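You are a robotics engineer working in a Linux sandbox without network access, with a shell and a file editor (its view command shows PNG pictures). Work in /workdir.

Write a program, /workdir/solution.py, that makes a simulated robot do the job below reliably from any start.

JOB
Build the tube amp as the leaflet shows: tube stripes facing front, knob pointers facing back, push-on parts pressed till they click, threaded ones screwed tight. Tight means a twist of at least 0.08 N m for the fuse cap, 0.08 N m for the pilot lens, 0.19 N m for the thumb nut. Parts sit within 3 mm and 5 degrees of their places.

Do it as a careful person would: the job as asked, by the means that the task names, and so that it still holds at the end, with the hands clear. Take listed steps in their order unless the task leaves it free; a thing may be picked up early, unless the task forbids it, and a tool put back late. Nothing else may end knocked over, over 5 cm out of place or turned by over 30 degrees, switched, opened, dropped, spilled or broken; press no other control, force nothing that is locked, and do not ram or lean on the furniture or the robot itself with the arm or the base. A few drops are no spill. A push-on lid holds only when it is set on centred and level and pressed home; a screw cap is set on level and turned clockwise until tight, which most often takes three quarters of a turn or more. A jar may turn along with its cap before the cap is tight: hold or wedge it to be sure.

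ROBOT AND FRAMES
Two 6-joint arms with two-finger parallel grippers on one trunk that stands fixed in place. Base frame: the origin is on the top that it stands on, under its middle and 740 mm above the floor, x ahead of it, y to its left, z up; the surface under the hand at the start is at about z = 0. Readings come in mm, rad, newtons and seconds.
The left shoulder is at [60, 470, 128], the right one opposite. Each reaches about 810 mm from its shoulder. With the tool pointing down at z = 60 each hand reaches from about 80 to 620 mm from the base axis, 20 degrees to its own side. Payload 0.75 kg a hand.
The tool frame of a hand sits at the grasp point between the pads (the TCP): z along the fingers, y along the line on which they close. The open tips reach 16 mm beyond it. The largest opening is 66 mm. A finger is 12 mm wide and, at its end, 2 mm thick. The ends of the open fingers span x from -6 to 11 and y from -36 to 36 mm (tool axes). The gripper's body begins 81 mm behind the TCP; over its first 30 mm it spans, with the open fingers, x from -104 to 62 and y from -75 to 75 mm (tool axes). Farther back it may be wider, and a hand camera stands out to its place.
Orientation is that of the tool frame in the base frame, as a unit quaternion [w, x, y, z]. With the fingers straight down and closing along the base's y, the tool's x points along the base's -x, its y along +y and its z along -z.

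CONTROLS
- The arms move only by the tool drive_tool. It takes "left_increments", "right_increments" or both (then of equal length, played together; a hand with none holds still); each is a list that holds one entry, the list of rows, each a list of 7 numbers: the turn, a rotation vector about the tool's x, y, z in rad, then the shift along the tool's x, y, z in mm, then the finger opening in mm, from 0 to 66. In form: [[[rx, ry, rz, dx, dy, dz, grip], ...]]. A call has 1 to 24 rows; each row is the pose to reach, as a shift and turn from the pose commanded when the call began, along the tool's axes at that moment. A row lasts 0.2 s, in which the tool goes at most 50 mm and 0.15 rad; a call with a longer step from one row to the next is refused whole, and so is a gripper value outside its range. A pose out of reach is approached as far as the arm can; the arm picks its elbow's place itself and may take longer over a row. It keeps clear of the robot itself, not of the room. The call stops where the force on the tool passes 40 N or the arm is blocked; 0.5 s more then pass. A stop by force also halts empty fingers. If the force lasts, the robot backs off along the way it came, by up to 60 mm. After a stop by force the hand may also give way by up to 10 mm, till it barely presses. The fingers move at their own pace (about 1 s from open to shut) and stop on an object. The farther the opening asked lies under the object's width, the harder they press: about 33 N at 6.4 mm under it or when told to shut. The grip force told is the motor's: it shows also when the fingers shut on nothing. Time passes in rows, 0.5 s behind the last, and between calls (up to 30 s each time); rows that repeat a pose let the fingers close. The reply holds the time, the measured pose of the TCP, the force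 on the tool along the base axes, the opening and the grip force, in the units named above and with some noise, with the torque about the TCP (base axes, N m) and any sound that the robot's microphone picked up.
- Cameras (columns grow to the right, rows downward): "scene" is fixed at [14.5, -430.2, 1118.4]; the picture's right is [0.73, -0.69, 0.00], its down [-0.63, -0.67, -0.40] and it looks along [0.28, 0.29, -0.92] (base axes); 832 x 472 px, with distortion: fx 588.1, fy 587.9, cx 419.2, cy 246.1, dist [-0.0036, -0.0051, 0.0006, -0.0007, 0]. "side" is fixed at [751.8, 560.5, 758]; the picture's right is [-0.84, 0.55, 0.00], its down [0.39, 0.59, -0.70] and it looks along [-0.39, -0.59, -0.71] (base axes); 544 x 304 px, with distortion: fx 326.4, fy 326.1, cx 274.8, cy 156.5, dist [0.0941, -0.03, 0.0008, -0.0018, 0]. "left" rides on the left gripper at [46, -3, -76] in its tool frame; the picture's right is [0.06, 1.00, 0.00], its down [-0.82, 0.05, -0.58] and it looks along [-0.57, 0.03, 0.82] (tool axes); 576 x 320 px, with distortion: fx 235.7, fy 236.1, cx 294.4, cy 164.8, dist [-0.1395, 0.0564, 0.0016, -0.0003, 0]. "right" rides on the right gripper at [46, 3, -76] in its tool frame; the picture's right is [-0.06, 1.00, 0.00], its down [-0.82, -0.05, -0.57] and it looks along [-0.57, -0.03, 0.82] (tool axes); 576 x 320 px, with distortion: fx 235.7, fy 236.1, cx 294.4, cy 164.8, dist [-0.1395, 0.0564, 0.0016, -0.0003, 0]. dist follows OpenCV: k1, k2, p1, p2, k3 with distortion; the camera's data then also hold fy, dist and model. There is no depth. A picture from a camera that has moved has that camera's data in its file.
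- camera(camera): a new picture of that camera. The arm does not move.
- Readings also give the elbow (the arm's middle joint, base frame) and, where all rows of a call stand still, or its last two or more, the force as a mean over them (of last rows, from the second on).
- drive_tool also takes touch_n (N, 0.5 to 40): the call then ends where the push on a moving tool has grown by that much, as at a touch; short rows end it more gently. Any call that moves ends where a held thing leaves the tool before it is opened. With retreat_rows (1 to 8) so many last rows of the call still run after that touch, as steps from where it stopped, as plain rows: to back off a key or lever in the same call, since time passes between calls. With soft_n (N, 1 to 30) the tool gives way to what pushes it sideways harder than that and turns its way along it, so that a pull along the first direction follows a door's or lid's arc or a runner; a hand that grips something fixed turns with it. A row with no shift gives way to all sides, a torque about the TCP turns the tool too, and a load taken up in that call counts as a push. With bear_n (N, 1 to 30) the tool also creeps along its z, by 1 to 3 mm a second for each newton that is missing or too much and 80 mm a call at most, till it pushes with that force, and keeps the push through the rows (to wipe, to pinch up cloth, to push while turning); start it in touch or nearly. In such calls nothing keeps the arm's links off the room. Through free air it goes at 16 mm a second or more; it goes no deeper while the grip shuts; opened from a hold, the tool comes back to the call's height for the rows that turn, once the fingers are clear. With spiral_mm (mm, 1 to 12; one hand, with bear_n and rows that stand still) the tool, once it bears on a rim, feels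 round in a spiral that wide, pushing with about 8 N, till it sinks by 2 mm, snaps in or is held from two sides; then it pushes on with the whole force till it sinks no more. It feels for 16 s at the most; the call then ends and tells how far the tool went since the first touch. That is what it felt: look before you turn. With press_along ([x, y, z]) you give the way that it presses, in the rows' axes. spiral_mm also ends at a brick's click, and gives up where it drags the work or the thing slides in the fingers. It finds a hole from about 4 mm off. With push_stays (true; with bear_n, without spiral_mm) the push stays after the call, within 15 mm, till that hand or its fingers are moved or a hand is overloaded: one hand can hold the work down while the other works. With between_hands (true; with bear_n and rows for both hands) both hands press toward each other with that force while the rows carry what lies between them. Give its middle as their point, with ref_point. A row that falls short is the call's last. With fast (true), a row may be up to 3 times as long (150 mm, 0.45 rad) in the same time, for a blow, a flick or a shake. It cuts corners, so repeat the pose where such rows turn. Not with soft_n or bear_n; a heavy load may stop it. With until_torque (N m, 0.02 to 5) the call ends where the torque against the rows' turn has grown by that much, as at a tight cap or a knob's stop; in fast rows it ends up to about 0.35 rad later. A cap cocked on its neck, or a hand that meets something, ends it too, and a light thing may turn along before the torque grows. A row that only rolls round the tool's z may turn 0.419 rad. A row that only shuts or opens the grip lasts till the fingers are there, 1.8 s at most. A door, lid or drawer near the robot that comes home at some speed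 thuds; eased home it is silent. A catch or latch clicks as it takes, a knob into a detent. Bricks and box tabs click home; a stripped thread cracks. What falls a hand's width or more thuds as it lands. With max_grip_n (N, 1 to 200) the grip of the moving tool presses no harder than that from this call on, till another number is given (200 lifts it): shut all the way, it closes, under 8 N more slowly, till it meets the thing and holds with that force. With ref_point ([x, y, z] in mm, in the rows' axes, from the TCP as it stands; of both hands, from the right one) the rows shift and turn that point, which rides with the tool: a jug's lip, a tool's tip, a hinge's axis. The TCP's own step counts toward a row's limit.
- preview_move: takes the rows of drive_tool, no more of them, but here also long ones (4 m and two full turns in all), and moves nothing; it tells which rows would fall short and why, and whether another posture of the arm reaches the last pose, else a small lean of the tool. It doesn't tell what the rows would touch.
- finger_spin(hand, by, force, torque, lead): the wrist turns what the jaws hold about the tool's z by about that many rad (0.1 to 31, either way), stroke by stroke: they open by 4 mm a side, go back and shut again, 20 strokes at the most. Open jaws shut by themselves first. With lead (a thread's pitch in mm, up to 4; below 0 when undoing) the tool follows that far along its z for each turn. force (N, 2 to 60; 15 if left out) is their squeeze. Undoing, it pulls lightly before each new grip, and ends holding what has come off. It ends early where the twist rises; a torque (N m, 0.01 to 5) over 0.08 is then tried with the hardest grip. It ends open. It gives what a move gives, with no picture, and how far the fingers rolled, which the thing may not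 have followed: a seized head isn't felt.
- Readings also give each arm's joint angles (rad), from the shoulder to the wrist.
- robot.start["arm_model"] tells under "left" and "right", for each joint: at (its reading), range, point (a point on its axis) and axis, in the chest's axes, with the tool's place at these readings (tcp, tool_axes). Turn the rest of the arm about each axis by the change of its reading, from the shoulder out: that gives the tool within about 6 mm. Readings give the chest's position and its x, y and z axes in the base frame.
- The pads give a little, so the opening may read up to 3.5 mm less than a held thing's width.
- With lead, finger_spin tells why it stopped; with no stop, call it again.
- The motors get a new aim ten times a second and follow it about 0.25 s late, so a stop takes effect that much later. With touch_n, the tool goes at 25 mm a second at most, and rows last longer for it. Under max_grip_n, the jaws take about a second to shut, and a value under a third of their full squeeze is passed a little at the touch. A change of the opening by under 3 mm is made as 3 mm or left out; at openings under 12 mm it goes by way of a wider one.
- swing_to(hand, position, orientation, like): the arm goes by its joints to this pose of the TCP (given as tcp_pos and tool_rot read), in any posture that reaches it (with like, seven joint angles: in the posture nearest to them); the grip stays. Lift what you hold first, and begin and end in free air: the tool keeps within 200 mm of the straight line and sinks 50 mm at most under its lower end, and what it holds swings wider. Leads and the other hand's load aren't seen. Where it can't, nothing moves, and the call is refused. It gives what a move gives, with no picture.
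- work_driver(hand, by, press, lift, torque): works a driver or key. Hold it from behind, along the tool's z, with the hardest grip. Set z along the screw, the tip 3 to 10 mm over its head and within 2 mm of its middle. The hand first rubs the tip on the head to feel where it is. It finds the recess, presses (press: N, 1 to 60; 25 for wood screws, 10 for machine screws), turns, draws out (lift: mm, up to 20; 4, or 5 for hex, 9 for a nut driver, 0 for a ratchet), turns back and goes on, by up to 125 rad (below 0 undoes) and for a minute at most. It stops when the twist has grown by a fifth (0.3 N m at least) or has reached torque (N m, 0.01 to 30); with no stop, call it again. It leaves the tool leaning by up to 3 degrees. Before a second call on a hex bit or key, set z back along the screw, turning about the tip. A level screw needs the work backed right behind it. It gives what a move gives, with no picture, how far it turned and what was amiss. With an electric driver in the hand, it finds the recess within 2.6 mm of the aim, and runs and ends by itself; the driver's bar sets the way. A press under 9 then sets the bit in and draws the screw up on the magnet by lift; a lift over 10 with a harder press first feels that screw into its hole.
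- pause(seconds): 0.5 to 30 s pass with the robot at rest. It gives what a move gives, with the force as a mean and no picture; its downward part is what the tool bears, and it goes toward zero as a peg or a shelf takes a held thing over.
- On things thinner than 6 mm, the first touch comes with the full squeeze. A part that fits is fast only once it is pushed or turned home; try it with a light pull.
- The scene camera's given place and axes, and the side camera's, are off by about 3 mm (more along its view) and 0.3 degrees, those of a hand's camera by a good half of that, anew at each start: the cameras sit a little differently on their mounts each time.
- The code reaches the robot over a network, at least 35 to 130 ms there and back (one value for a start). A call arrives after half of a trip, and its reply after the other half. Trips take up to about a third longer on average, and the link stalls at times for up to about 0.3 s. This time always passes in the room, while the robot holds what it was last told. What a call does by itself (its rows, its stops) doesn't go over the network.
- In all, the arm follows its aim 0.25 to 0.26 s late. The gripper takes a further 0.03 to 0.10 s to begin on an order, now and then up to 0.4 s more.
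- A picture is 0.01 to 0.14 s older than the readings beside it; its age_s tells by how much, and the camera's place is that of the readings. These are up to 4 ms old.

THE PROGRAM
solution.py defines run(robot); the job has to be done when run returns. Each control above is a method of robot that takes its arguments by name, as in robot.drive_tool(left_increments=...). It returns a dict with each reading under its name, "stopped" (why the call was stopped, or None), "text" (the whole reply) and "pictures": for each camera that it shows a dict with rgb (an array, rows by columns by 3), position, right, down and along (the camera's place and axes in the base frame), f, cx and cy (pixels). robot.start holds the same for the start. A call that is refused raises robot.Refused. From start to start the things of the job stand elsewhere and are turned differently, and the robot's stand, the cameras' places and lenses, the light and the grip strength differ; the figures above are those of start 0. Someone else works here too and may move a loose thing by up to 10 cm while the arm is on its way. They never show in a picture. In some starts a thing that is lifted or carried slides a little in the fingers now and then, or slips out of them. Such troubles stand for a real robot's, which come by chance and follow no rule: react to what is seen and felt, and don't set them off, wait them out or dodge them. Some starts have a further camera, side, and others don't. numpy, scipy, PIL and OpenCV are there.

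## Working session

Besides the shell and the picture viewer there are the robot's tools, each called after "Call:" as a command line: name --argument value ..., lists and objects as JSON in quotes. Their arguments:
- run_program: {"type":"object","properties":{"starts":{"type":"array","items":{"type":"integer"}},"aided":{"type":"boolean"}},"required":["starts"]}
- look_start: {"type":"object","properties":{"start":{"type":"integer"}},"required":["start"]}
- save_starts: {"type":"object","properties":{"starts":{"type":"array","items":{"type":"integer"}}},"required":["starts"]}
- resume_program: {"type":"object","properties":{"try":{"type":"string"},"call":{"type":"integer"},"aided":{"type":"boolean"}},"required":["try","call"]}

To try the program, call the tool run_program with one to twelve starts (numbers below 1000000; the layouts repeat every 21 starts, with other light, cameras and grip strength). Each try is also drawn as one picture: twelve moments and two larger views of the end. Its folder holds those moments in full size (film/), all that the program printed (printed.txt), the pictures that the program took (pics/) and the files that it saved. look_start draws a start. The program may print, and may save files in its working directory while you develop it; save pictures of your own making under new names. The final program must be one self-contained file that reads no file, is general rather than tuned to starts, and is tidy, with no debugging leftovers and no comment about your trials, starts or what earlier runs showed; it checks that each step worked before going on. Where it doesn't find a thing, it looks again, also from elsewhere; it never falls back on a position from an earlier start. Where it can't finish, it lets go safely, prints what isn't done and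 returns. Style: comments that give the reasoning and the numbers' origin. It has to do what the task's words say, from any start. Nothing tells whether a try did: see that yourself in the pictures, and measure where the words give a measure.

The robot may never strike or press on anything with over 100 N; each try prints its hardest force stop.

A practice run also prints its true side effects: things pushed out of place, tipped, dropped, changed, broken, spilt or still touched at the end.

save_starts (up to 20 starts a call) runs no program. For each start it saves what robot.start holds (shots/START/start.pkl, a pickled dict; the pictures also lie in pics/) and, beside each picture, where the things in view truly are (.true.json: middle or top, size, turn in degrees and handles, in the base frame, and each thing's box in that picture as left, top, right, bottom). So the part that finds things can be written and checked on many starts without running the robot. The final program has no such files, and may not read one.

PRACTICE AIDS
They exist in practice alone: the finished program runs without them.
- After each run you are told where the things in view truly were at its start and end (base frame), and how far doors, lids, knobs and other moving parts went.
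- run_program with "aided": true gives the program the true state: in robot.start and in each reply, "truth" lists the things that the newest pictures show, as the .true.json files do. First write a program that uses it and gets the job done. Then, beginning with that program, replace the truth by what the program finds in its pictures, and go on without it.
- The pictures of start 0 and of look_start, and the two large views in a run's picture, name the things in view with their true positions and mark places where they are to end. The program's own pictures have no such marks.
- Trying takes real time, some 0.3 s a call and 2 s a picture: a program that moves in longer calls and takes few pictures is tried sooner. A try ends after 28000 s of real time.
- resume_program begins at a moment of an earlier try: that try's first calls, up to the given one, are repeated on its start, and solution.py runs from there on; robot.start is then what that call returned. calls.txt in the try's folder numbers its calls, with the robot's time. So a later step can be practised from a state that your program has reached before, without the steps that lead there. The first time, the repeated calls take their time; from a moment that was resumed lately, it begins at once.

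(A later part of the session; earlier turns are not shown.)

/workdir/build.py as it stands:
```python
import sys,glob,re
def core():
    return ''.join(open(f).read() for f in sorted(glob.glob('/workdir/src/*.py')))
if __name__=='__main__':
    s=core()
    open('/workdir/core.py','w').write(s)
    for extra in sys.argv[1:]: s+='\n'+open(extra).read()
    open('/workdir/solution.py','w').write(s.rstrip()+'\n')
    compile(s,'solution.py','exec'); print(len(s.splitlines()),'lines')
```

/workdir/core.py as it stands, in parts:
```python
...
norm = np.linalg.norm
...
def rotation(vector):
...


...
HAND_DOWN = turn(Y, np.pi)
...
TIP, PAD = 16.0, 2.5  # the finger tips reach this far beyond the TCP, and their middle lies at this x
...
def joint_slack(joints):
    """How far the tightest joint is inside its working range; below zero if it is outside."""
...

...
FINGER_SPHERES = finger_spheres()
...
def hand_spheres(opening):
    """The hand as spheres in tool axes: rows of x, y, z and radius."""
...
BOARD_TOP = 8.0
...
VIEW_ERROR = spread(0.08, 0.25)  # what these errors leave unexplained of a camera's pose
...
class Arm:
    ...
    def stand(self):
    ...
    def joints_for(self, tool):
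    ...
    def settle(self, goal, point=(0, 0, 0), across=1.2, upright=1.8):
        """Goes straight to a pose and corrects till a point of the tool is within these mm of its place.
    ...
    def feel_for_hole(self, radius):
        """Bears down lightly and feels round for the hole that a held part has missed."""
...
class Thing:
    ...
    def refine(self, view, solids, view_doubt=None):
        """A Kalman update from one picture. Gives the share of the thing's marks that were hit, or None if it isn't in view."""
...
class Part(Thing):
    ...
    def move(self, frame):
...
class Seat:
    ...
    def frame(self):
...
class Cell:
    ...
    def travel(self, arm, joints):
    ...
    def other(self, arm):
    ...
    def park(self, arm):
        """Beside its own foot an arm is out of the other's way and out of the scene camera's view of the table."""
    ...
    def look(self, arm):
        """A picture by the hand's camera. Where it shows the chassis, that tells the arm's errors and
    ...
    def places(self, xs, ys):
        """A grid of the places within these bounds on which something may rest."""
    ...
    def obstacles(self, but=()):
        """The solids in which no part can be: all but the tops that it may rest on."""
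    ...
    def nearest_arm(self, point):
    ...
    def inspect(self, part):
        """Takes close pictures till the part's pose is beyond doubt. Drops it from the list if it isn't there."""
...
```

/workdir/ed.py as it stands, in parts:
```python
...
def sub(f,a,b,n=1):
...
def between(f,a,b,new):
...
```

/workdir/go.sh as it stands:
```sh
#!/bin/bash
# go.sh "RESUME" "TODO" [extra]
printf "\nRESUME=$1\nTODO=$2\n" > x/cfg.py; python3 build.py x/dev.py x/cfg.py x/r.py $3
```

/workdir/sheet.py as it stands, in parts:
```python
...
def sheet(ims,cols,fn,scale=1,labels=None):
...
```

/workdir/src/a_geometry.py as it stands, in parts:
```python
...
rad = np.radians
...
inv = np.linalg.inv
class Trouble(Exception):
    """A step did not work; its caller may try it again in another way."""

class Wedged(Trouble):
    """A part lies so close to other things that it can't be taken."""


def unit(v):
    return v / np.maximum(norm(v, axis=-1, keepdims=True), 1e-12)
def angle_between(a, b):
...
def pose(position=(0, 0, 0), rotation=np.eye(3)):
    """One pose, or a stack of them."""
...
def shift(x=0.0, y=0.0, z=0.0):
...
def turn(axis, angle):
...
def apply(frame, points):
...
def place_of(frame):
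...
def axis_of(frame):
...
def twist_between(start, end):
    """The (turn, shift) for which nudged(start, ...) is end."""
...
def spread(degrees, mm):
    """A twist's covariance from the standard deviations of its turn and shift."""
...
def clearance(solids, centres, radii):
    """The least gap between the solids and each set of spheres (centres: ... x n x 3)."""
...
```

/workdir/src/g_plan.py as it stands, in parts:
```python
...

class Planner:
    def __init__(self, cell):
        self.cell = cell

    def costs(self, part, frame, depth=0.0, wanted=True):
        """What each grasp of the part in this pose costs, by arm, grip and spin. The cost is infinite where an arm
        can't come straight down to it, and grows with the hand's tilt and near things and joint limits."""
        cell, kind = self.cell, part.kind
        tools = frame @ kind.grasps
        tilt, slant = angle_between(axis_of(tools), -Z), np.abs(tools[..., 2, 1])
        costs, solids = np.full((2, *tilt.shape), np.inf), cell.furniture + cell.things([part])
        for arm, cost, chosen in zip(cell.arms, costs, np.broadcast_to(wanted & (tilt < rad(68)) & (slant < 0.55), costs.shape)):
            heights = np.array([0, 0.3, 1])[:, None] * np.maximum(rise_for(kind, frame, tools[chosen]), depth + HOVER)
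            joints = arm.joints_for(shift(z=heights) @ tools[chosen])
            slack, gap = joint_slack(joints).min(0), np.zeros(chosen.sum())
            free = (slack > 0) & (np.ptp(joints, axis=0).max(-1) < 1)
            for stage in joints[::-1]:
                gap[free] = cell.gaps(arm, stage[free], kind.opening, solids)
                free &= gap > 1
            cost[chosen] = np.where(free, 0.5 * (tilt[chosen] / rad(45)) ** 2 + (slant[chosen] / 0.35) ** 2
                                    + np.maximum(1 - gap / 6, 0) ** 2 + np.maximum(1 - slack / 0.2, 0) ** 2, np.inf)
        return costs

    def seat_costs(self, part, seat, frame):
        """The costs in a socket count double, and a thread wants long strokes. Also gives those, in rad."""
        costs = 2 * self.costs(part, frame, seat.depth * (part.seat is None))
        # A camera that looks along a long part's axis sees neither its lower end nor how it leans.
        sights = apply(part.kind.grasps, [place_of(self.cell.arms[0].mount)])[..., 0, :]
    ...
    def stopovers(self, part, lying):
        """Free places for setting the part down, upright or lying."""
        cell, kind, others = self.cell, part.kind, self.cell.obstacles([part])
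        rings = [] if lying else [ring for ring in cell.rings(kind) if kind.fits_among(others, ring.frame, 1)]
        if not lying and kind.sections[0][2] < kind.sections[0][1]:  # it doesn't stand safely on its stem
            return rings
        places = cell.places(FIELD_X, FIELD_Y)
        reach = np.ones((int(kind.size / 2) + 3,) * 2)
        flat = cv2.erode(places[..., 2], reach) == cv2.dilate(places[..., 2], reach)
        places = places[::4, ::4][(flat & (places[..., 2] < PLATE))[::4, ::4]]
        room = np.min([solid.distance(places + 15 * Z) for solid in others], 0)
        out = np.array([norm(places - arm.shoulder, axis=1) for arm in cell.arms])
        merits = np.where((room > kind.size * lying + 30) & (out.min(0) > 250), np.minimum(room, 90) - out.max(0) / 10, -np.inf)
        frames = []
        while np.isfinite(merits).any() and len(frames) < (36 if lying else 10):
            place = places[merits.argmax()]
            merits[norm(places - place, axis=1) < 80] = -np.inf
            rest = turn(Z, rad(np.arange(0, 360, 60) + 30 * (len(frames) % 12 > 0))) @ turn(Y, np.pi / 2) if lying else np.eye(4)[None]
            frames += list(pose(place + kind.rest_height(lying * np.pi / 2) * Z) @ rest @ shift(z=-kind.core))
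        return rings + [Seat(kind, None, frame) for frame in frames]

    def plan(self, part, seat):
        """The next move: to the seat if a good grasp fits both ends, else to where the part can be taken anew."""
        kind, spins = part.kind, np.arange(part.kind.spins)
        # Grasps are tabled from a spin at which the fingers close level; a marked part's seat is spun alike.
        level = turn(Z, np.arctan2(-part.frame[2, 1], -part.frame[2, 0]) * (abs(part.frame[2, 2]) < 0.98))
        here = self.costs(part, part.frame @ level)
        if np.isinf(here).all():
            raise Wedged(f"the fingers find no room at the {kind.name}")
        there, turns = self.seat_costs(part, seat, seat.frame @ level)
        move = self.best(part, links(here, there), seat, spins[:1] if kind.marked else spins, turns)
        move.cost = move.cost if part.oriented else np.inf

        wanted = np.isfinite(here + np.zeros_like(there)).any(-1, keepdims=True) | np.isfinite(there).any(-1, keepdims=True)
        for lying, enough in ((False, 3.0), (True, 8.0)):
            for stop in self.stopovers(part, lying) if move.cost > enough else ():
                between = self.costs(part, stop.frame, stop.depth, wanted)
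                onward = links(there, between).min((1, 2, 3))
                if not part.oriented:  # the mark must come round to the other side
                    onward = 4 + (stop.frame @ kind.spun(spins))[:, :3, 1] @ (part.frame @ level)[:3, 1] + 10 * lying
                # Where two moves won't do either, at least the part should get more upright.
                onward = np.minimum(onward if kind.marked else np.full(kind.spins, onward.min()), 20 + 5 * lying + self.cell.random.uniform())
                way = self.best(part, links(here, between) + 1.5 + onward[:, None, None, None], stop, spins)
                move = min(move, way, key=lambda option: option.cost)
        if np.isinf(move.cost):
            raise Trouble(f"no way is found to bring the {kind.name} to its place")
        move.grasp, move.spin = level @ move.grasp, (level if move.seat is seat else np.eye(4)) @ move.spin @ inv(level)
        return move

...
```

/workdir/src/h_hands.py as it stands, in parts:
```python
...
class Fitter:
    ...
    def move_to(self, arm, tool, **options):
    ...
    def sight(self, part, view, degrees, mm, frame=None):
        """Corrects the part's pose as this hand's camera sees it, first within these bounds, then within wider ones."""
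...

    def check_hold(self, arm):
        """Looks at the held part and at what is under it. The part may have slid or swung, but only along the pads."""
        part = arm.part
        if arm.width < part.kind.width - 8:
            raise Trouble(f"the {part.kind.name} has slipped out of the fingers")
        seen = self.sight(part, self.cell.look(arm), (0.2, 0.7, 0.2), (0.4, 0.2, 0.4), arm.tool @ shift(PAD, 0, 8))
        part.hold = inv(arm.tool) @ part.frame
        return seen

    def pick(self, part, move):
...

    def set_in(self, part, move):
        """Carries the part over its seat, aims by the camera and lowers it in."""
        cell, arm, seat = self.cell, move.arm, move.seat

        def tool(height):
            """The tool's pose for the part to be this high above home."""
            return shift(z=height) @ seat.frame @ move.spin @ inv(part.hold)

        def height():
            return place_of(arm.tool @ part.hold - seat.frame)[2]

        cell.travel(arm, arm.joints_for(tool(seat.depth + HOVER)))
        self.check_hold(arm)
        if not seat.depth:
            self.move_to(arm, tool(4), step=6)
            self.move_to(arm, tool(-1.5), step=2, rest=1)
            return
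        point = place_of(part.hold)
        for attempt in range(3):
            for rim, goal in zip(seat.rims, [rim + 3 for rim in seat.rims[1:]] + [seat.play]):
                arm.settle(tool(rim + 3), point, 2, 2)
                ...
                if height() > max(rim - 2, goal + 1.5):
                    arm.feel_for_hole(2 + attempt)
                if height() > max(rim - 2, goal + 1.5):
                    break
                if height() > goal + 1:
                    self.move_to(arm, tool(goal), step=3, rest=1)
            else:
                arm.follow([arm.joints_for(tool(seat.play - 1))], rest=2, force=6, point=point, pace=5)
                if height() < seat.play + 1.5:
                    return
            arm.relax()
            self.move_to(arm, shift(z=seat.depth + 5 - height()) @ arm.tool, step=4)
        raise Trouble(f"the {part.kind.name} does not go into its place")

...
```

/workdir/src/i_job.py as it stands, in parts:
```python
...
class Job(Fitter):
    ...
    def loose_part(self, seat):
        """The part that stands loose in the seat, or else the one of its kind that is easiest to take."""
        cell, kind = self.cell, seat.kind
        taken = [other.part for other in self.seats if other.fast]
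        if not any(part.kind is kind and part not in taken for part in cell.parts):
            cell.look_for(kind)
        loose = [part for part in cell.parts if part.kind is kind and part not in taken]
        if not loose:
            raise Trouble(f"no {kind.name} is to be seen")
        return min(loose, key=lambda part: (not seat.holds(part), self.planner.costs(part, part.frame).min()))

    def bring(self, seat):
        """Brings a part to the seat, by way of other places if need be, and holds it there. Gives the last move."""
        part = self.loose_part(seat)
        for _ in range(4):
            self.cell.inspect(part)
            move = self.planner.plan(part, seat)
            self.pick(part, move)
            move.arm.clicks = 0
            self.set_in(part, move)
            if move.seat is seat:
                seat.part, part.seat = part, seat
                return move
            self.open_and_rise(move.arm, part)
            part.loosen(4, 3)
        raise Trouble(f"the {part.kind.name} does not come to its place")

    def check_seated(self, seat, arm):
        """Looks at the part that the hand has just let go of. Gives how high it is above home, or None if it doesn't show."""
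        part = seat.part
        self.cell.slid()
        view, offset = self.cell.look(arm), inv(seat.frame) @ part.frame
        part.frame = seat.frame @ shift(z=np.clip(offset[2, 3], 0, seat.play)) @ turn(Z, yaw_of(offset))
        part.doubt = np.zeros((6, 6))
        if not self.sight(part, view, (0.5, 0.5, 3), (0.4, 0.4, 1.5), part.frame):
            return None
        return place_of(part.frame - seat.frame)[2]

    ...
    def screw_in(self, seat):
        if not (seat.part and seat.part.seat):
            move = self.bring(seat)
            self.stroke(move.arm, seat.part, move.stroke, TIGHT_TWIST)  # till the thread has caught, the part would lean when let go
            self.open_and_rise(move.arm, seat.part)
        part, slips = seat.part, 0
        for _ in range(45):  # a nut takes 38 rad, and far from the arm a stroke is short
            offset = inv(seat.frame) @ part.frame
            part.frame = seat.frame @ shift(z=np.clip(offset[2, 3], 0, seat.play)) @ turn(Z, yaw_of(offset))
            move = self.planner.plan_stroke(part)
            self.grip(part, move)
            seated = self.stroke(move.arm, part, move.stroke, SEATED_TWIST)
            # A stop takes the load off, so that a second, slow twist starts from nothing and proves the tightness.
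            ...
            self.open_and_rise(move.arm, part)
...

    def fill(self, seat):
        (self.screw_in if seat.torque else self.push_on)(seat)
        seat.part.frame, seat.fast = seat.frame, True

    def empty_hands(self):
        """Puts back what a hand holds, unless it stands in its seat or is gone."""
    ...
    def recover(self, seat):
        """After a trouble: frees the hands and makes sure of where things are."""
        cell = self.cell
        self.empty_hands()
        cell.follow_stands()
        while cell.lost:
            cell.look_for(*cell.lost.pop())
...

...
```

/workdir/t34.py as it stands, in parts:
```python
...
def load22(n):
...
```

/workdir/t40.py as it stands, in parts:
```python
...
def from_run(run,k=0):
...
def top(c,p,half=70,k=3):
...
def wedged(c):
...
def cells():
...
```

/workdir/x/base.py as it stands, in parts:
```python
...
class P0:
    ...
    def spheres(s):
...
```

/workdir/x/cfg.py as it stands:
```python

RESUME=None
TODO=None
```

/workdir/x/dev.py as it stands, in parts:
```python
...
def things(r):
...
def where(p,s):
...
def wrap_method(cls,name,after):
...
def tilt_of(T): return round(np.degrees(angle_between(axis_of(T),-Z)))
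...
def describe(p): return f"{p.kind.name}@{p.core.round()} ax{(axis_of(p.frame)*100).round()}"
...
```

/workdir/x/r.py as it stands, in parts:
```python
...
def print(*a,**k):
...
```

```bash
cd /workdir && cat t40.py ed.py fake.py lv.py sm.sh tr.sh; ls runs | tail -8
```

```text
from dv import *
import t34
from sv import *
def from_run(run,k=0):
    d=pickle.load(open(f'runs/{run}/log.pkl','rb'));n=int(run.split('start')[1])%21
    class R: start=dict(pickle.load(open(f'shots/{n}/start.pkl','rb')),**d['start'])
    c=Cell(R);st=d['snap'][k] if k<100 else [l for l in d['log'] if l['call']<=k][-1]
    for a,x in zip(c.arms,st['arms']): a.errors,a.doubt=x['errors'],x['doubt'];a.joints=a.joints_for(shift(200,np.sign(a.shoulder[1])*560,300)@HAND_DOWN)
    for s,(f,x) in zip((c.chassis,*c.boards,c.leaflet),st['stands']): s.frame,s.doubt=f,x
    for x in st['parts']:
        p=Part(KINDS[x['kind']],x['frame']);c.parts.append(p)
        if x['seat'] is not None: p.seat=c.seats[x['seat']]
    c.unseen=[];return c
def top(c,p,half=70,k=3):
    g=np.stack(np.meshgrid(np.arange(-half,half,1/k),np.arange(half,-half,-1/k)),-1)+p.core[:2];H=np.zeros(g.shape[:2]);M=H.copy()
    near=[s for s in c.things([p]) if s.distance(p.core)<half*1.5]
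    for z in (4,12,20,28,40,54):
        P=np.dstack([g,np.full(H.shape,z)])
        for s in near: H[s.distance(P)<0]=z
    for s in p.solids(): M[s.distance(np.dstack([g,np.full(H.shape,p.core[2])]))<0]=1
    im=np.repeat((240-3.5*H)[...,None],3,2).astype(np.uint8);im[M>0]=(60,60,230);return im
def wedged(c):
    P=Planner(c);out=[]
    for p in c.parts:
        lv=turn(Z,np.arctan2(-p.frame[2,1],-p.frame[2,0])*(abs(p.frame[2,2])<.98))
        if not p.seat and np.isinf(P.costs(p,p.frame@lv)).all(): out.append(p)
    return out
def cells():
    for n in (2,6,7,18,13): yield n,t34.load22(n)
    for r in('031_start3','031_start16','031_start9','031_start15'): yield r[9:],from_run(r)
if __name__=='__main__':
    ims=[];tags=[]
    for n,c in cells():
        for p in wedged(c): ims.append(top(c,p,65,2));tags.append(f'{n} {p.kind.name}');print(n,p.kind.name,p.core.round(),axis_of(p.frame))
    sheet(ims,5,'v/a.png',1,tags)
import os;os.chdir('/workdir')
def sub(f,a,b,n=1):
    s=open(f).read();assert s.count(a)>=1,(f,a);open(f,'w').write(s.replace(a,b) if n==0 else s.replace(a,b,n))
def between(f,a,b,new):
    s=open(f).read();i=s.index(a);j=s.index(b,i) if b else len(s);open(f,'w').write(s[:i]+new+s[j:])
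# kinematic dry run of the whole job on surveyed layouts: catches crashes, reach and route failures
import sys,time,pickle,traceback,core
from core import *
import t34
class Fake:
    class Refused(Exception): pass
    def __init__(s,n,c):
        s.start=pickle.load(open(f'shots/{n}/start.pkl','rb'));s.n=0;s.pics=0;s.rows=0;s.r=dict(s.start);s.cmd={};s.strokes=0
    def sync(s,a):
        q=s.cmd[a.side]+SAG;q=q-np.clip(q-s.q[a.side],-FRICTION,FRICTION);s.q[a.side]=q;T=joint_frames(a.shoulder,q)[-1]
        s.r[a.side+'_tcp_pos']=place_of(T);x=Rotation.from_matrix(T[:3,:3]).as_quat();s.r[a.side+'_tool_rot']=[x[3],*x[:3]]
    def drive_tool(s,**k):
        s.n+=1;h='left' if 'left_increments' in k else 'right';a=s.job.cell.arms[h=='right'];R=np.array(k[h+'_increments'][0]);s.rows+=len(R);assert 1<=len(R)<=24
        P=np.concatenate([[np.eye(4)],pose(R[:,3:6],rotation(R[:,:3]))]);d=twist_between(P[:-1],P[1:]);assert norm(d[:,:3],axis=1).max()<=.15 and norm(d[:,3:],axis=1).max()<=50
        s.cmd[h]=solve_joints(a.shoulder,joint_frames(a.shoulder,s.cmd[h])[-1]@P[-1]);assert np.isfinite(s.cmd[h]).all()
        fr=[f.name for f in traceback.extract_stack()];s.r['stopped']=None;s.r['text']=''
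        if 'stroke' in fr and 'until_torque' in k:
            s.strokes+=1
            if s.strokes>4: s.r["stopped"]="torque";s.cmd[h]=s.q[h]
        if 'press' in fr: s.r['text']='heard: snap'
        elif not(k.get('until_torque') and s.r['stopped']): s.sync(a)
        s.r[h+'_width']=R[-1,6] if R[-1,6]>0 else s.kind.width-1
        return dict(s.r)
    def pause(s,seconds): return dict(s.r)
    def camera(s,camera):
        s.pics+=1;p=dict(s.start['pictures'][camera])
        if camera!='scene':
            a=s.job.cell.arms[camera=='right'];T=joint_frames(a.shoulder,s.q[camera])[-1]@a.nominal_mount;p.update(position=place_of(T),right=T[:3,0],down=T[:3,1],along=T[:3,2])
        return dict(pictures={camera:p},text="")
def fake(n):
    c=t34.load23(n,k=0) if n in(0,5,8,10) else t34.load22(n);r=Fake(n,c);j=Job(r);r.job=j;e=j.cell;e.unseen=[];e.parts=c.parts
    for a,b in zip(e.arms,c.arms): a.errors=b.errors;a.doubt=a.doubt*1e-4
    for a,b in zip((e.chassis,*e.boards,e.leaflet),(c.chassis,*c.boards,c.leaflet)): a.frame=b.frame;a.doubt=spread(.1,.3)
    r.cmd={a.side:a.command for a in e.arms};r.q={a.side:a.joints for a in e.arms};return j,r
core.fit=lambda view,shape,prior,cov,solids=():Fit(prior,np.eye(6),100,.9)
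core.seek=lambda kind,views,places,weights,solids,guesses,random:[(.7,g) for g in guesses]
def fm(p,views,solids):
    if not p.__dict__.get('spun'): p.spun=True;p.frame=p.frame@turn(Z,np.random.uniform(0,7))
    p.shape=Marked(p.kind.shape);return .7
Part.find_mark=fm
if __name__=='__main__':
  for n in map(int,sys.argv[1:]):
    j,r=fake(n);t=time.process_time();out=[]
    for i,s in enumerate(j.seats):
        r.kind=s.kind;r.strokes=0
        try: j.fill(s)
        except Trouble as e:
            out.append(f'{i}:{e} [{">".join(f.name for f in traceback.extract_tb(e.__traceback__)[2:])}]')
            for a in j.cell.arms:
                if a.part: p=a.part;a.part=p.hold=None;p.frame=s.frame;p.seat=s
    print(n,f'{time.process_time()-t:.0f}s calls {r.n} rows {r.rows} pics {r.pics}',*out,sep='\n   ',flush=True)
# lv.py run call [call...] : pictures of looks with the model drawn in
import sys,json,pickle,os
from dv import *
from sheet import sheet
from PIL import Image
def looks(run):
    d=pickle.load(open(f'runs/{run}/log.pkl','rb'));fs=[f for f in sorted(glob.glob(f'runs/{run}/pics/*.json'),key=lambda f:int(os.path.basename(f).split('_')[0])) if ('left' in f or 'right' in f) and '/000_' not in f and 'true' not in f]
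    assert len(fs)>=len(d['log']),(len(fs),len(d['log']))
    for l,f in zip(d['log'],fs[len(fs)-len(d["log"]):]): l['file']=f
    return {l['call']:l for l in d['log']}
def view_of(l):
    pic=json.load(open(l['file']));pic['rgb']=np.array(Image.open(l['file'][:-4]+'png').convert('RGB'));v=View(pic,l['side']);a=l['arms'][l['side']=='right']
    v.frame=l['frame'];v.doubt=l['vdoubt'];v.rgb=pic['rgb'];v.block_fingers(inv(l['frame'])@l['tool'],l['width']);return v
def parts_of(l):
    out=[]
    for d in l['parts']:
        p=Part(KINDS[d['kind']],d['frame']);p.doubt=d['doubt'];p.hold=d['hold'];p.seat=d['seat'];out.append(p)
        if d['marked']: p.shape=Marked(p.kind.shape)
    return out
def draw(l,k=2,half=None,over=True):
    v=view_of(l);im=canvas(v,k);P=parts_of(l)
    if over:
        for p in P:
            if norm(p.core-v.eye)<330: e,_=p.shape.marks(apply(inv(p.frame),[v.eye])[0]);mark(im,v,apply(p.frame,e[:,:3]),(0,255,0),k,r=0 if k<3 else 1)
        f=l['stands'][0][0];mark(im,v,apply(f,CHASSIS.edges[:,:3]),(0,255,255),k,r=0)
    if half: im=crop(im,v,l['tool'][:3,3]+10*l['tool'][:3,2] if not isinstance(half,tuple) else half[1],half if not isinstance(half,tuple) else half[0],k)
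    return im
if __name__=='__main__':
    L=looks(sys.argv[1]);half=int(sys.argv[2]);cs=[int(a) for a in sys.argv[3:]];k=3 if half and half<70 else 2 if half else 1
    sheet([draw(L[c],k if half else 2,half) for c in cs],min(len(cs),4 if half else 2),'v/a.png',1 if half else .7,[str(c) for c in cs])
#!/bin/bash
# sm.sh run pattern [width]
grep -E "$2" runs/$1/trace.txt | sed 's/ \+/ /g; s/\[ /[/g; s/stopped in row/STOP/; s/(right hand)//; s/(left hand)//; s/(the readings are from after the stop)//; s/{.bear_n[^}]*}//; s/the \(left\|right\) tool went since the first touch/went/; s/{.until_torque.: /{/; s/{.max_grip_n.: /{g/' | cut -c1-${3:-170}
#!/bin/bash
# tr.sh run from to  : trace lines between calls
awk -v a=$2 -v b=$3 '{n=substr($1,2)+0; if(n>=a&&n<=b)print}' runs/$1/trace.txt | sed 's/ \+/ /g; s/\[ /[/g; s/stopped in row/STOP/; s/(right hand)//; s/(left hand)//; s/(the readings are from after the stop)//' | cut -c1-${4:-190}
027_start0
028_start0
029_start0
030_start0
031_start15
031_start16
031_start3
031_start9
```

```bash
cd /workdir && cat > /tmp/e.py <<'EOF'
from ed import *
sub('src/a_geometry.py','''class Wedged(Trouble):
    """A part lies so close to other things that it can't be taken."""


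''','')
g='src/g_plan.py'
sub(g,'''class Planner:
    def __init__(self, cell):
        self.cell = cell
''','''def levelling(frame):
    """The spin about its axis from which grasps are tabled for a part in this pose, so that some close level."""
    return turn(Z, np.arctan2(-frame[2, 1], -frame[2, 0]) * (abs(frame[2, 2]) < 0.98))


class Planner:
    def __init__(self, cell):
        self.cell = cell
        self.snags = []  # the tool's poses where the present step has gone wrong before

    def shyness(self, tools):
        """A cost for being placed and turned like one of the snags, so that the next try is another one."""
        twists = [twist_between(snag, tools) / [0.6, 0.6, 0.6, 25, 25, 100] for snag in self.snags]
        return sum(1.5 * np.exp(-(twist ** 2).sum(-1)) for twist in twists)
''')
sub(g,'''            cost[chosen] = np.where(free, 0.5 * (tilt[chosen] / rad(45)) ** 2 + (slant[chosen] / 0.35) ** 2
                                    + np.maximum(1 - gap / 6, 0) ** 2 + np.maximum(1 - slack / 0.2, 0) ** 2, np.inf)
        return costs
''','''            cost[chosen] = np.where(free, 0.5 * (tilt[chosen] / rad(45)) ** 2 + (slant[chosen] / 0.35) ** 2
                                    + np.maximum(1 - gap / 6, 0) ** 2 + np.maximum(1 - slack / 0.2, 0) ** 2, np.inf)
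        return costs + self.shyness(tools)

    def ease(self, part, frame):
        """The cost of the best grasp of the part in this pose."""
        return self.costs(part, frame @ levelling(frame)).min()
''')
sub(g,'''        kind, spins = part.kind, np.arange(part.kind.spins)
        # Grasps are tabled from a spin at which the fingers close level; a marked part's seat is spun alike.
        level = turn(Z, np.arctan2(-part.frame[2, 1], -part.frame[2, 0]) * (abs(part.frame[2, 2]) < 0.98))
        here = self.costs(part, part.frame @ level)
        if np.isinf(here).all():
            raise Wedged(f"the fingers find no room at the {kind.name}")
''','''        kind, spins, level = part.kind, np.arange(part.kind.spins), levelling(part.frame)
        here = self.costs(part, part.frame @ level)
''')
s=open(g).read()
s+='''
    def pushes(self, part, floor):
        """Ways and lengths by which the part can slide to where it is easier to take, the best first."""
        kind, (x, y, z) = part.kind, axis_of(part.frame)
        others = self.cell.obstacles([part]) + [board.solids()[0] for board in self.cell.boards if floor < BOARD_TOP]
        lengths, options = np.arange(0, 91, 5), []
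        for step in range(8):
            way = turn(Z, np.arctan2(y, x) + step * np.pi / 4)[:3, 0]
            gaps = clearance(others, apply(pose(np.outer(lengths, way)) @ part.frame, kind.spheres[:, :3]), kind.spheres[:, 3])
            rolls = abs(z) < 0.2 and step % 4 > 0  # pushed from the side, what lies flat may roll anywhere
            for length in lengths[np.cumprod(gaps > min(gaps[0], 1) - 1.5) > 0][3::3]:
                options.append((self.ease(part, pose((length - 5) * way) @ part.frame) + length / 100 + 3 * rolls, way, length))
        return [option[1:] for option in sorted(options, key=lambda option: option[0]) if np.isfinite(option[0])]

    def plan_push(self, part):
        """A push with the shut finger tips that frees a wedged part. Gives the arm, the tool's first pose and the shift."""
        cell, hand = self.cell, hand_spheres(0)
        x, y, floor = cell.places(*np.repeat(part.core[:2, None], 2, 1))[0, 0]
        hands = np.array([turn(Z, about) @ turn(Y, tilt) @ turn(Z, spin) @ HAND_DOWN @ shift(-PAD, 0, -TIP)
                          for about in rad(np.arange(0, 360, 30)) for tilt in rad([5, 20, 35, 50]) for spin in rad(np.arange(0, 360, 45))])
        solids, backs = cell.furniture + cell.things([part]), np.arange(10, part.kind.size + 40, 3)
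        for way, length in self.pushes(part, floor):
            # The tips come down behind the part, 6 mm over the top that it rests on and as far from the part.
            tools = pose((x, y, floor + 6) - np.outer(backs, way))[:, None] @ hands
            back = (clearance(part.solids(), apply(tools, hand[:, :3]), hand[:, 3]) > 6).argmax(0)
            tools, push, options = tools[back, np.arange(len(hands))], (length + 6) * way, []
            for arm in cell.arms:
                joints = arm.joints_for(pose([60 * Z, 20 * Z, 0 * Z, push / 2, push, push + 60 * Z])[:, None] @ tools)
                for i in np.flatnonzero((joint_slack(joints).min(0) > 0.05) & (np.ptp(joints, axis=0).max(-1) < 1) & (back > 0)):
                    gap = cell.gaps(arm, joints[:, i], 0, solids).min()
                    if gap > 2.5:
                        options.append((backs[back[i]] / 10 + 0.5 * axis_of(tools[i])[2] + 4 / gap + self.shyness(tools[i]), arm, tools[i]))
            if options:
                return *min(options, key=lambda option: option[0])[1:], push
        raise Trouble(f"the fingers find no room at the {part.kind.name}")
'''
open(g,'w').write(s)
h='src/h_hands.py'
sub(h,'''    def set_in(self, part, move):''','''    def push_free(self, part):
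        """Slides a part that lies too close to other things to be taken."""
        arm, tool, push = self.planner.plan_push(part)
        self.cell.park(self.cell.other(arm))
        arm.opening = 0.0
        self.cell.travel(arm, arm.joints_for(shift(z=60) @ tool))
        self.move_to(arm, tool, step=8, rest=1)
        arm.settle(tool, across=2, upright=2)
        self.move_to(arm, pose(push) @ tool, step=3, rest=1)
        part.move(pose(push - 6 * unit(push)) @ part.frame)
        self.move_to(arm, pose(push - 5 * unit(push)) @ tool, step=3)
        self.move_to(arm, shift(z=60) @ arm.tool, rest=1)

    def set_in(self, part, move):''')
sub(h,'''                if height() < seat.play + 1.5:
                    return
''','''                if height() > seat.play + 1.5:
                    arm.feel_for_hole(2 + attempt)
                if height() < seat.play + 1.5:
                    return
''')
sub(h,'''        seen = self.sight(part, self.cell.look(arm), (0.2, 0.7, 0.2), (0.4, 0.2, 0.4), arm.tool @ shift(PAD, 0, 8))
        part.hold = inv(arm.tool) @ part.frame
        return seen
''','''        view = self.cell.look(arm)
        self.sight(part, view, (0.2, 0.7, 0.2), (0.4, 0.2, 0.4), arm.tool @ shift(PAD, 0, 8))
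        part.hold = inv(arm.tool) @ part.frame
        if stand in self.cell.boards:  # a board shifts a little whenever something is taken off it
            stand.doubt = stand.doubt + spread((0, 0, 0.5), (1.5, 1.5, 0))
            stand.refine(view, self.cell.things([stand]), VIEW_ERROR)
''')
sub(h,'def check_hold(self, arm):','def check_hold(self, arm, stand):')
sub(h,'self.check_hold(arm)','self.check_hold(arm, seat.stand)',0)
sub(g,"if not lying and kind.sections[0][2] < kind.sections[0][1]:","if not lying and kind.sections[0][2] < 0.3 * kind.core:")
j='src/i_job.py'
sub(j,'self.planner.costs(part, part.frame).min()','self.planner.ease(part, part.frame)')
sub(j,'''        for _ in range(4):
            self.cell.inspect(part)
''','''        for _ in range(6):
            self.cell.inspect(part)
            if self.planner.ease(part, part.frame) > 5.5:  # no grasp at all, or only such as have failed
                self.push_free(part)
                continue
''')
sub(j,'part, slips = seat.part, 0','part = seat.part')
sub(j,'''        seat.part.frame, seat.fast = seat.frame, True
''','''        seat.part.frame, seat.fast, self.planner.snags = seat.frame, True, []
''')
sub(j,'''        cell = self.cell
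        self.empty_hands()
''','''        cell = self.cell
        self.planner.snags += [arm.tool for arm in cell.arms]
        self.empty_hands()
''')
s=open('x/dev.py').read()
s+='''wrap_method(Planner,'plan_push',lambda s,r,p:f"{describe(p)} {r[0].side} tilt {tilt_of(r[1])} at {place_of(r[1])} push {r[2]}")
'''
open('x/dev.py','w').write(s)
EOF
python3 /tmp/e.py && python3 build.py && cat > t41.py <<'EOF'
from t40 import *
import time
for n,c in cells():
    for p in wedged(c):
        t=time.time();P=Planner(c)
        try:
            a,T,push=P.plan_push(p);print(n,p.kind.name,p.core.round(),axis_of(p.frame).round(2),a.side,'tilt',np.degrees(angle_between(axis_of(T),-Z)).round(),'tip',(apply(T,[[PAD,0,TIP]])[0]-p.core).round(),'push',push.round(),'ease',round(P.ease(p,pose(push-6*unit(push))@p.frame),2),round(time.time()-t,1))
        except Trouble as e: print(n,e,p.core.round(),round(time.time()-t,1))
EOF
python3 t41.py
```

```text
2044 lines
2 power tube [227. 136.  16.] [-1. -0. -0.] left tilt 20.0 tip [ 73.   2. -10.] push [-36.  -1.   0.] ease 0.0 2.4
2 the fingers find no room at the fuse cap [307. 186.  26.] 27.6
6 the fingers find no room at the shield [392. 127.  12.] 2.7
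7 the fingers find no room at the fuse cap [ 499. -391.   -4.] 0.6
18 shield [447. 329.  23.] [ 0.1 -1.   0. ] left tilt 35.0 tip [-4. 40. -9.] push [  3. -36.   0.] ease 0.0 4.4
13 the fingers find no room at the small tube [387. 123.  60.] 3.7
3 fuse cap [ 406. -349.   22.] [-0.7  0.7  0. ] right tilt 20.0 tip [ 38. -35.  -8.] push [-59.  55.   0.] ease 0.27 3.3
16 fuse cap [ 441. -311.   19.] [-0.9 -0.3  0. ] right tilt 35.0 tip [-18.  -6.  -5.] push [20.  7.  0.] ease 0.02 2.3
```

```bash
cd /workdir && cat > t42.py <<'EOF'
from t40 import *
c=t34.load22(6);P=Planner(c)
p=wedged(c)[0];print(p.core,axis_of(p.frame));f=inv(c.chassis.frame)@p.frame;print(place_of(f),axis_of(f))
print(P.pushes(p,0))
others=c.obstacles([p])+[b.solids()[0] for b in c.boards];x,y,z=axis_of(p.frame)
for step in(0,4):
    way=turn(Z,np.arctan2(y,x)+step*np.pi/4)[:3,0];L=np.arange(0,91,5)
    print(way,clearance(others,apply(pose(np.outer(L,way))@p.frame,p.kind.spheres[:,:3]),p.kind.spheres[:,3]).round(1),[round(P.ease(p,pose(l*way)@p.frame),1) for l in L[2::3]])
ims=[top(c,p,130,2)]
c=from_run('031_start3');P=Planner(c);p=wedged(c)[0];print(P.pushes(p,8));ims.append(top(c,p,130,2));print(p.core,axis_of(p.frame))
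sheet(ims,2,'v/a.png',1,['6','3'])
EOF
python3 t42.py
```

```text
[391.6 126.5  12.4] [-1.  0.  0.]
[-200.2   96.6   11.3] [-0. -1.  0.]
[(array([ 1., -0.,  0.]), np.int64(90)), (array([ 1., -0.,  0.]), np.int64(75))]
[-1.  0.  0.] [1.5 1.6 1.6 1.7 1.8 1.8 1.9 1.9 2.  2.  2.1 2.2 2.2 2.3 2.3 2.4 2.4 2.5 2.5] [np.float64(inf), np.float64(inf), np.float64(inf), np.float64(inf), np.float64(inf), np.float64(inf)]
[ 1. -0.  0.] [1.5 1.5 1.4 1.4 1.3 1.3 1.3 1.3 1.2 1.3 1.2 1.3 1.2 1.8 3.7 6.4 6.4 6.5 6.5] [np.float64(inf), np.float64(inf), np.float64(inf), np.float64(inf), np.float64(1.5), np.float64(0.6)]
[(array([-0.7,  0.7,  0. ]), np.int64(30)), (array([-0.7,  0.7,  0. ]), np.int64(75)), (array([-0.7,  0.7,  0. ]), np.int64(90)), (array([-0.7,  0.7,  0. ]), np.int64(45)), (array([-0.7,  0.7,  0. ]), np.int64(60)), (array([-0.7, -0.7,  0. ]), np.int64(15)), (array([-1., -0.,  0.]), np.int64(30)), (array([-0.7, -0.7,  0. ]), np.int64(30)), (array([ 0., -1.,  0.]), np.int64(30)), (array([-0.7, -0.7,  0. ]), np.int64(45)), (array([-1., -0.,  0.]), np.int64(15)), (array([ 0., -1.,  0.]), np.int64(15)), (array([-0.7, -0.7,  0. ]), np.int64(60)), (array([-0.7, -0.7,  0. ]), np.int64(75)), (array([ 0., -1.,  0.]), np.int64(45)), (array([ 0., -1.,  0.]), np.int64(60)), (array([-0.7, -0.7,  0. ]), np.int64(90))]
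[ 405.6 -348.7   22.5] [-0.7  0.7  0. ]
```

View /workdir/v/a.png

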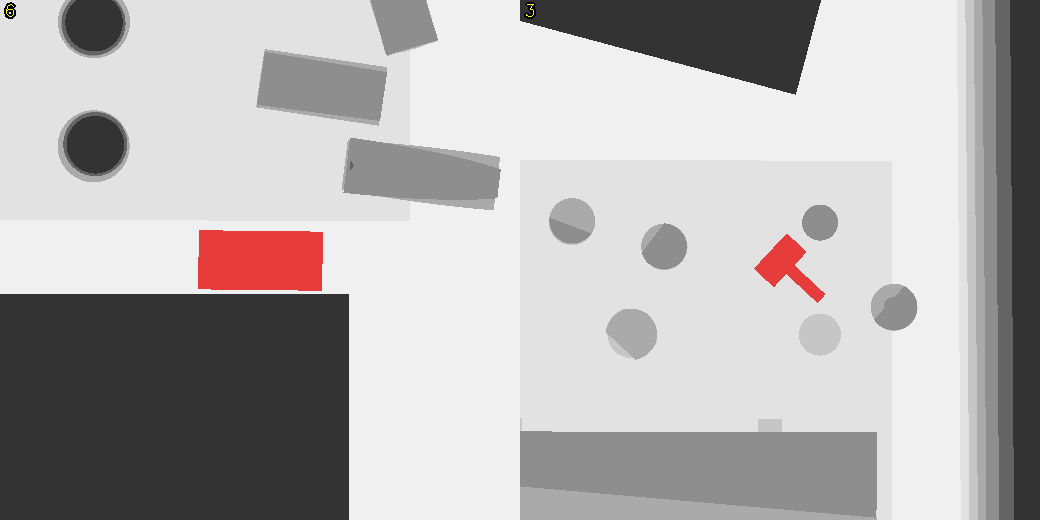

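```bash
cd /workdir && cat > t42.py <<'EOF'
from t40 import *
cell=t34.load22(6);P=Planner(cell)
part=wedged(cell)[0];hand=hand_spheres(0)
x, y, floor = cell.places(*np.repeat(part.core[:2, None], 2, 1))[0, 0];print(x,y,floor)
H=[(a,t,s) for a in np.arange(0, 360, 30) for t in [5, 20, 35, 50] for s in np.arange(0, 360, 45)]
hands = np.array([turn(Z, rad(a)) @ turn(Y, rad(t)) @ turn(Z, rad(s)) @ HAND_DOWN @ shift(-PAD, 0, -TIP) for a,t,s in H])
solids, backs = cell.furniture + cell.things([part]), np.arange(10, part.kind.size + 40, 3)
way,length=np.array([1.,0,0]),75
tools = pose((x, y, floor + 6) - np.outer(backs, way))[:, None] @ hands
back = (clearance(part.solids(), apply(tools, hand[:, :3]), hand[:, 3]) > 6).argmax(0)
tools, push = tools[back, np.arange(len(hands))], (length + 6) * way
arm=cell.arms[0]
joints = arm.joints_for(pose([60 * Z, 20 * Z, 0 * Z, push / 2, push, push + 60 * Z])[:, None] @ tools)
ok=np.flatnonzero((joint_slack(joints).min(0) > 0.05) & (np.ptp(joints, axis=0).max(-1) < 1) & (back > 0));print(len(ok))
R=[(cell.gaps(arm, joints[:, i], 0, solids),H[i],backs[back[i]]) for i in ok]
for r in sorted(R,key=lambda r:-r[0].min())[:8]: print(r)
for r in sorted(R,key=lambda r:-r[0][:4].min())[:8]: print(r)
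print([(p.kind.name,p.core.round()) for p in cell.parts if norm(p.core-part.core)<150])
EOF
python3 t42.py
```

```text
391.61896446824306 126.51496079048326 0.0
244
(array([15.7,  3.1,  0.2,  2.6,  4.4, 15.7]), (np.int64(60), 20, np.int64(225)), np.int64(58))
(array([12.7,  1. , -3.3,  0.7,  3.3, 15.8]), (np.int64(30), 35, np.int64(225)), np.int64(70))
(array([ 2.1, -5.7, -5.7, -4.2, -4.2, 11. ]), (np.int64(90), 5, np.int64(180)), np.int64(49))
(array([15.1,  3.5, -8.2, -1.6,  3.9, 16.5]), (np.int64(60), 20, np.int64(0)), np.int64(58))
(array([12.2, -2.9, -8.3, -2. , -2. , 18.2]), (np.int64(90), 20, np.int64(270)), np.int64(49))
(array([15.4, -4.1, -4.5, -8.5, -0.8, 13.2]), (np.int64(30), 20, np.int64(90)), np.int64(64))
(array([16.7,  3.1, -6.9, -8.9,  3.7, 18. ]), (np.int64(60), 20, np.int64(315)), np.int64(58))
(array([ 7.1, -6. , -9.5,  2.9, -5.9, 17.9]), (np.int64(60), 35, np.int64(315)), np.int64(64))
(array([15.7,  3.1,  0.2,  2.6,  4.4, 15.7]), (np.int64(60), 20, np.int64(225)), np.int64(58))
(array([12.7,  1. , -3.3,  0.7,  3.3, 15.8]), (np.int64(30), 35, np.int64(225)), np.int64(70))
(array([ 2.1, -5.7, -5.7, -4.2, -4.2, 11. ]), (np.int64(90), 5, np.int64(180)), np.int64(49))
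(array([ 14.6,   3.3,  -6. ,  -6.4, -14.2,   8.3]), (np.int64(60), 5, np.int64(225)), np.int64(52))
(array([ 16.3,   1.8,  -6.4,  -6.4, -19.7,   6.6]), (np.int64(150), 5, np.int64(0)), np.int64(52))
(array([15.1,  3.5, -8.2, -1.6,  3.9, 16.5]), (np.int64(60), 20, np.int64(0)), np.int64(58))
(array([12.2, -2.9, -8.3, -2. , -2. , 18.2]), (np.int64(90), 20, np.int64(270)), np.int64(49))
(array([15.4, -4.1, -4.5, -8.5, -0.8, 13.2]), (np.int64(30), 20, np.int64(90)), np.int64(64))
[('shield', array([422., 213.,  21.])), ('shield', array([392., 127.,  12.])), ('capacitor', array([472., 170.,  21.])), ('power tube', array([309., 184.,  69.]))]
```

```bash
cd /workdir && cat > /tmp/e.py <<'EOF'
from ed import *
g='src/g_plan.py'
between(g,'    def plan_push(self, part):',None,'''    def plan_push(self, part):
        """A push with the shut finger tips that frees a wedged part. Gives the arm, the tool's first pose and the shift."""
        cell, hand, arm = self.cell, hand_spheres(0), self.cell.nearest_arm(part.core)
        x, y, floor = cell.places(*np.repeat(part.core[:2, None], 2, 1))[0, 0]
        about, tilt, spin = cell.random.uniform(0, [2 * np.pi, rad(55), 2 * np.pi], (4000, 3)).T
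        hands = turn(Z, about) @ turn(Y, tilt) @ turn(Z, spin) @ HAND_DOWN @ shift(-PAD, 0, -TIP)
        solids, backs = cell.furniture + cell.things([part]), np.arange(10, part.kind.size + 40, 2)
        for way, length in self.pushes(part, floor)[:12]:
            # The tips come down 6 mm behind the part, a little under the middle of even the lowest one.
            tools = pose((x, y, floor + 8) - np.outer(backs, way))[:, None] @ hands
            fingers = hand[:2 * len(FINGER_SPHERES)]
            back = np.array([clearance(part.solids(), apply(row, fingers[:, :3]), fingers[:, 3]) > 6 for row in tools]).argmax(0)
            tools, push = tools[back, np.arange(len(hands))], (length + 6) * way
            joints = arm.joints_for(pose([0 * Z, push, push / 2, 20 * Z, 60 * Z, push + 60 * Z])[:, None] @ tools)
            gap = 25.0 * ((joint_slack(joints).min(0) > 0.05) & (np.ptp(joints, axis=0).max(-1) < 1) & (back > 0))
            for stage in joints:
                gap[gap > 2] = np.minimum(gap[gap > 2], cell.gaps(arm, stage[gap > 2], 0, solids))
            if gap.max() > 2:
                costs = backs[back] / 10 + tilt ** 2 + 6 / np.maximum(gap, 2) + self.shyness(tools)
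                return arm, tools[np.where(gap > 2, costs, np.inf).argmin()], push
        raise Trouble(f"the fingers find no room at the {part.kind.name}")
''')
EOF
python3 /tmp/e.py && python3 build.py && python3 t41.py
```

```text
2044 lines
2 power tube [227. 136.  16.] [-1. -0. -0.] left tilt 22.0 tip [70.  2. -8.] push [-36.  -1.   0.] ease 0.0 5.8
2 the fingers find no room at the fuse cap [307. 186.  26.] 37.0
6 the fingers find no room at the shield [392. 127.  12.] 4.8
7 the fingers find no room at the fuse cap [ 499. -391.   -4.] 0.6
18 shield [447. 329.  23.] [ 0.1 -1.   0. ] left tilt 23.0 tip [-4. 40. -7.] push [  3. -36.   0.] ease 0.0 6.2
13 the fingers find no room at the small tube [387. 123.  60.] 8.7
3 fuse cap [ 406. -349.   22.] [-0.7  0.7  0. ] right tilt 12.0 tip [ 34. -31.  -6.] push [-26.  25.   0.] ease 0.1 3.7
16 fuse cap [ 441. -311.   19.] [-0.9 -0.3  0. ] right tilt 35.0 tip [-19.  -6.  -3.] push [20.  7.  0.] ease 0.02 3.7
```

```bash
cd /workdir && cat > /tmp/e.py <<'EOF'
from ed import *
g='src/g_plan.py'
between(g,'    def plan_push(self, part):',None,'''    def plan_push(self, part):
        """A push with the shut finger tips that frees a wedged part. Gives the arm, the tool's first pose and the shift."""
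        cell, arm, fingers = self.cell, self.cell.nearest_arm(part.core), hand_spheres(0)[:2 * len(FINGER_SPHERES)]
        x, y, floor = cell.places(*np.repeat(part.core[:2, None], 2, 1))[0, 0]
        about, tilt, spin, aside = cell.random.uniform([0, 0, 0, -6], [2 * np.pi, rad(55), 2 * np.pi, 6], (5000, 4)).T
        hands = turn(Z, about) @ turn(Y, tilt) @ turn(Z, spin) @ HAND_DOWN @ shift(-PAD, 0, -TIP)
        solids, backs = cell.furniture + cell.things([part]), np.arange(10, part.kind.size + 40, 2)
        for way, length in self.pushes(part, floor)[:12]:
            # The tips come down 6 mm behind the part, at about the middle of the lowest one.
            tools = pose((x, y, floor + 9) - np.outer(backs, way)[:, None] + np.outer(aside, np.cross(Z, way))) @ hands
            back = np.array([clearance(part.solids(), apply(row, fingers[:, :3]), fingers[:, 3]) > 6 for row in tools]).argmax(0)
            tools, push = tools[back, np.arange(len(hands))], (length + 6) * way
            joints = arm.joints_for(pose([0 * Z, push, push / 2, 20 * Z, 60 * Z, push + 60 * Z])[:, None] @ tools)
            gap = 25.0 * ((joint_slack(joints).min(0) > 0.05) & (np.ptp(joints, axis=0).max(-1) < 1) & (back > 0))
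            for stage in joints:
                gap[gap > 2] = np.minimum(gap[gap > 2], cell.gaps(arm, stage[gap > 2], 0, solids))
            if gap.max() > 2:
                costs = backs[back] / 10 + tilt ** 2 + (aside / 6) ** 2 + 10 / np.maximum(gap, 2) + self.shyness(tools)
                print(gap.max(),(gap>2).sum())
                return arm, tools[np.where(gap > 2, costs, np.inf).argmin()], push
        raise Trouble(f"the fingers find no room at the {part.kind.name}")
''')
EOF
python3 /tmp/e.py && python3 build.py && sed -i 's/for n,c in cells():/for n,c in cells():\n    if n in(7,13): continue/; s/for p in wedged(c):/for p in wedged(c)[:1]:/' t41.py && python3 t41.py
```

```text
2044 lines
7.5375362684742555 186
2 power tube [227. 136.  16.] [-1. -0. -0.] left tilt 17.0 tip [72.  1. -7.] push [-36.  -1.   0.] ease 0.0 6.7
3.0876430870767955 2
6 shield [392. 127.  12.] [-1.  0.  0.] left tilt 17.0 tip [-54.   1.  -3.] push [96. -1.  0.] ease 0.65 3.2
13.987022898798166 3225
18 shield [447. 329.  23.] [ 0.1 -1.   0. ] left tilt 25.0 tip [-4. 40. -6.] push [  3. -36.   0.] ease 0.0 6.2
5.379730056008736 389
3 fuse cap [ 406. -349.   22.] [-0.7  0.7  0. ] right tilt 12.0 tip [ 34. -28.  -5.] push [-26.  25.   0.] ease 0.1 4.2
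8.182679363478162 503
16 fuse cap [ 441. -311.   19.] [-0.9 -0.3  0. ] right tilt 37.0 tip [-20.  -3.  -2.] push [20.  7.  0.] ease 0.02 4.2
```

```bash
cd /workdir && cat > /tmp/e.py <<'EOF'
from ed import *
g='src/g_plan.py'
between(g,'    def plan_push(self, part):',None,'''    def plan_push(self, part):
        """A push with the shut finger tips that frees a wedged part. Gives the arm, the tool's first pose and the shift."""
        cell, arm, fingers = self.cell, self.cell.nearest_arm(part.core), hand_spheres(0)[:2 * len(FINGER_SPHERES)]
        x, y, floor = cell.places(*np.repeat(part.core[:2, None], 2, 1))[0, 0]
        solids, backs = cell.furniture + cell.things([part]), np.arange(10, part.kind.size + 40, 2)
        for way, length in self.pushes(part, floor)[:12]:
            # The hand's spin, its lean about x and y, and its offset to the side are drawn at random, then round the best ones.
            draws, push = cell.random.normal(0, [2, 0.4, 0.4, 2], (1200, 4)), (length + 6) * way
            for _ in range(3):
                hands = pose(np.outer(draws[:, 3], np.cross(Z, way)), rotation(draws[:, 1:] * [1, 1, 0])) @ turn(Z, draws[:, 0])
                # The tips come down 6 mm behind the part, at about the middle of the lowest one.
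                tools = pose((x, y, floor + 9) - np.outer(backs, way))[:, None] @ hands @ HAND_DOWN @ shift(-PAD, 0, -TIP)
                back = (clearance(part.solids(), apply(tools, fingers[:, :3]), fingers[:, 3]) > 6).argmax(0)
                tools = tools[back, np.arange(len(draws))]
                joints = arm.joints_for(pose([0 * Z, push / 2, push, 20 * Z, 60 * Z, push + 60 * Z])[:, None] @ tools)
                free = (joint_slack(joints).min(0) > 0.05) & (np.ptp(joints, axis=0).max(-1) < 1) & (back > 0)
                gap = np.full(len(draws), -99.0)
                gap[free] = cell.gaps(arm, joints[:, free], 0, solids).min(0)
                costs = (backs[back] / 10 + ((draws[:, 1:] / [1, 1, 6]) ** 2).sum(1) + 6 * np.maximum(1 - gap / 6, 0) ** 2
                         + self.shyness(tools))
                draws = np.repeat(draws[np.argsort(costs)[:15]], 25, 0) + cell.random.normal(0, [0.15, 0.05, 0.05, 1], (375, 4))
            print(gap[costs.argmin()])
            if gap[costs.argmin()] > 1.5:
                return arm, tools[costs.argmin()], push
        raise Trouble(f"the fingers find no room at the {part.kind.name}")
''')
EOF
python3 /tmp/e.py && python3 build.py && python3 t41.py; sed -i '/print(gap\[costs.argmin()\])/d' src/g_plan.py
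```

```text
2048 lines
7.318908806182478
2 power tube [227. 136.  16.] [-1. -0. -0.] left tilt 20.0 tip [70.  1. -7.] push [-36.  -1.   0.] ease 0.0 4.6
4.45391953014143
6 shield [392. 127.  12.] [-1.  0.  0.] left tilt 13.0 tip [-50.   3.  -3.] push [96. -1.  0.] ease 0.65 2.8
8.78251157000748
18 shield [447. 329.  23.] [ 0.1 -1.   0. ] left tilt 20.0 tip [-3. 40. -6.] push [  3. -36.   0.] ease 0.0 5.1
4.956321214307256
3 fuse cap [ 406. -349.   22.] [-0.7  0.7  0. ] right tilt 16.0 tip [ 33. -26.  -5.] push [-26.  25.   0.] ease 0.1 3.4
5.501825177731373
16 fuse cap [ 441. -311.   19.] [-0.9 -0.3  0. ] right tilt 26.0 tip [-20.  -4.  -2.] push [20.  7.  0.] ease 0.02 3.2
```

```bash
cd /workdir && python3 build.py && (timeout 500 python3 fake.py 6 & timeout 500 python3 fake.py 18; wait) && ./go.sh None None
```

```text
2047 lines
18
   55s calls 519 rows 4154 pics 137
6
   58s calls 554 rows 4760 pics 144
2188 lines
```

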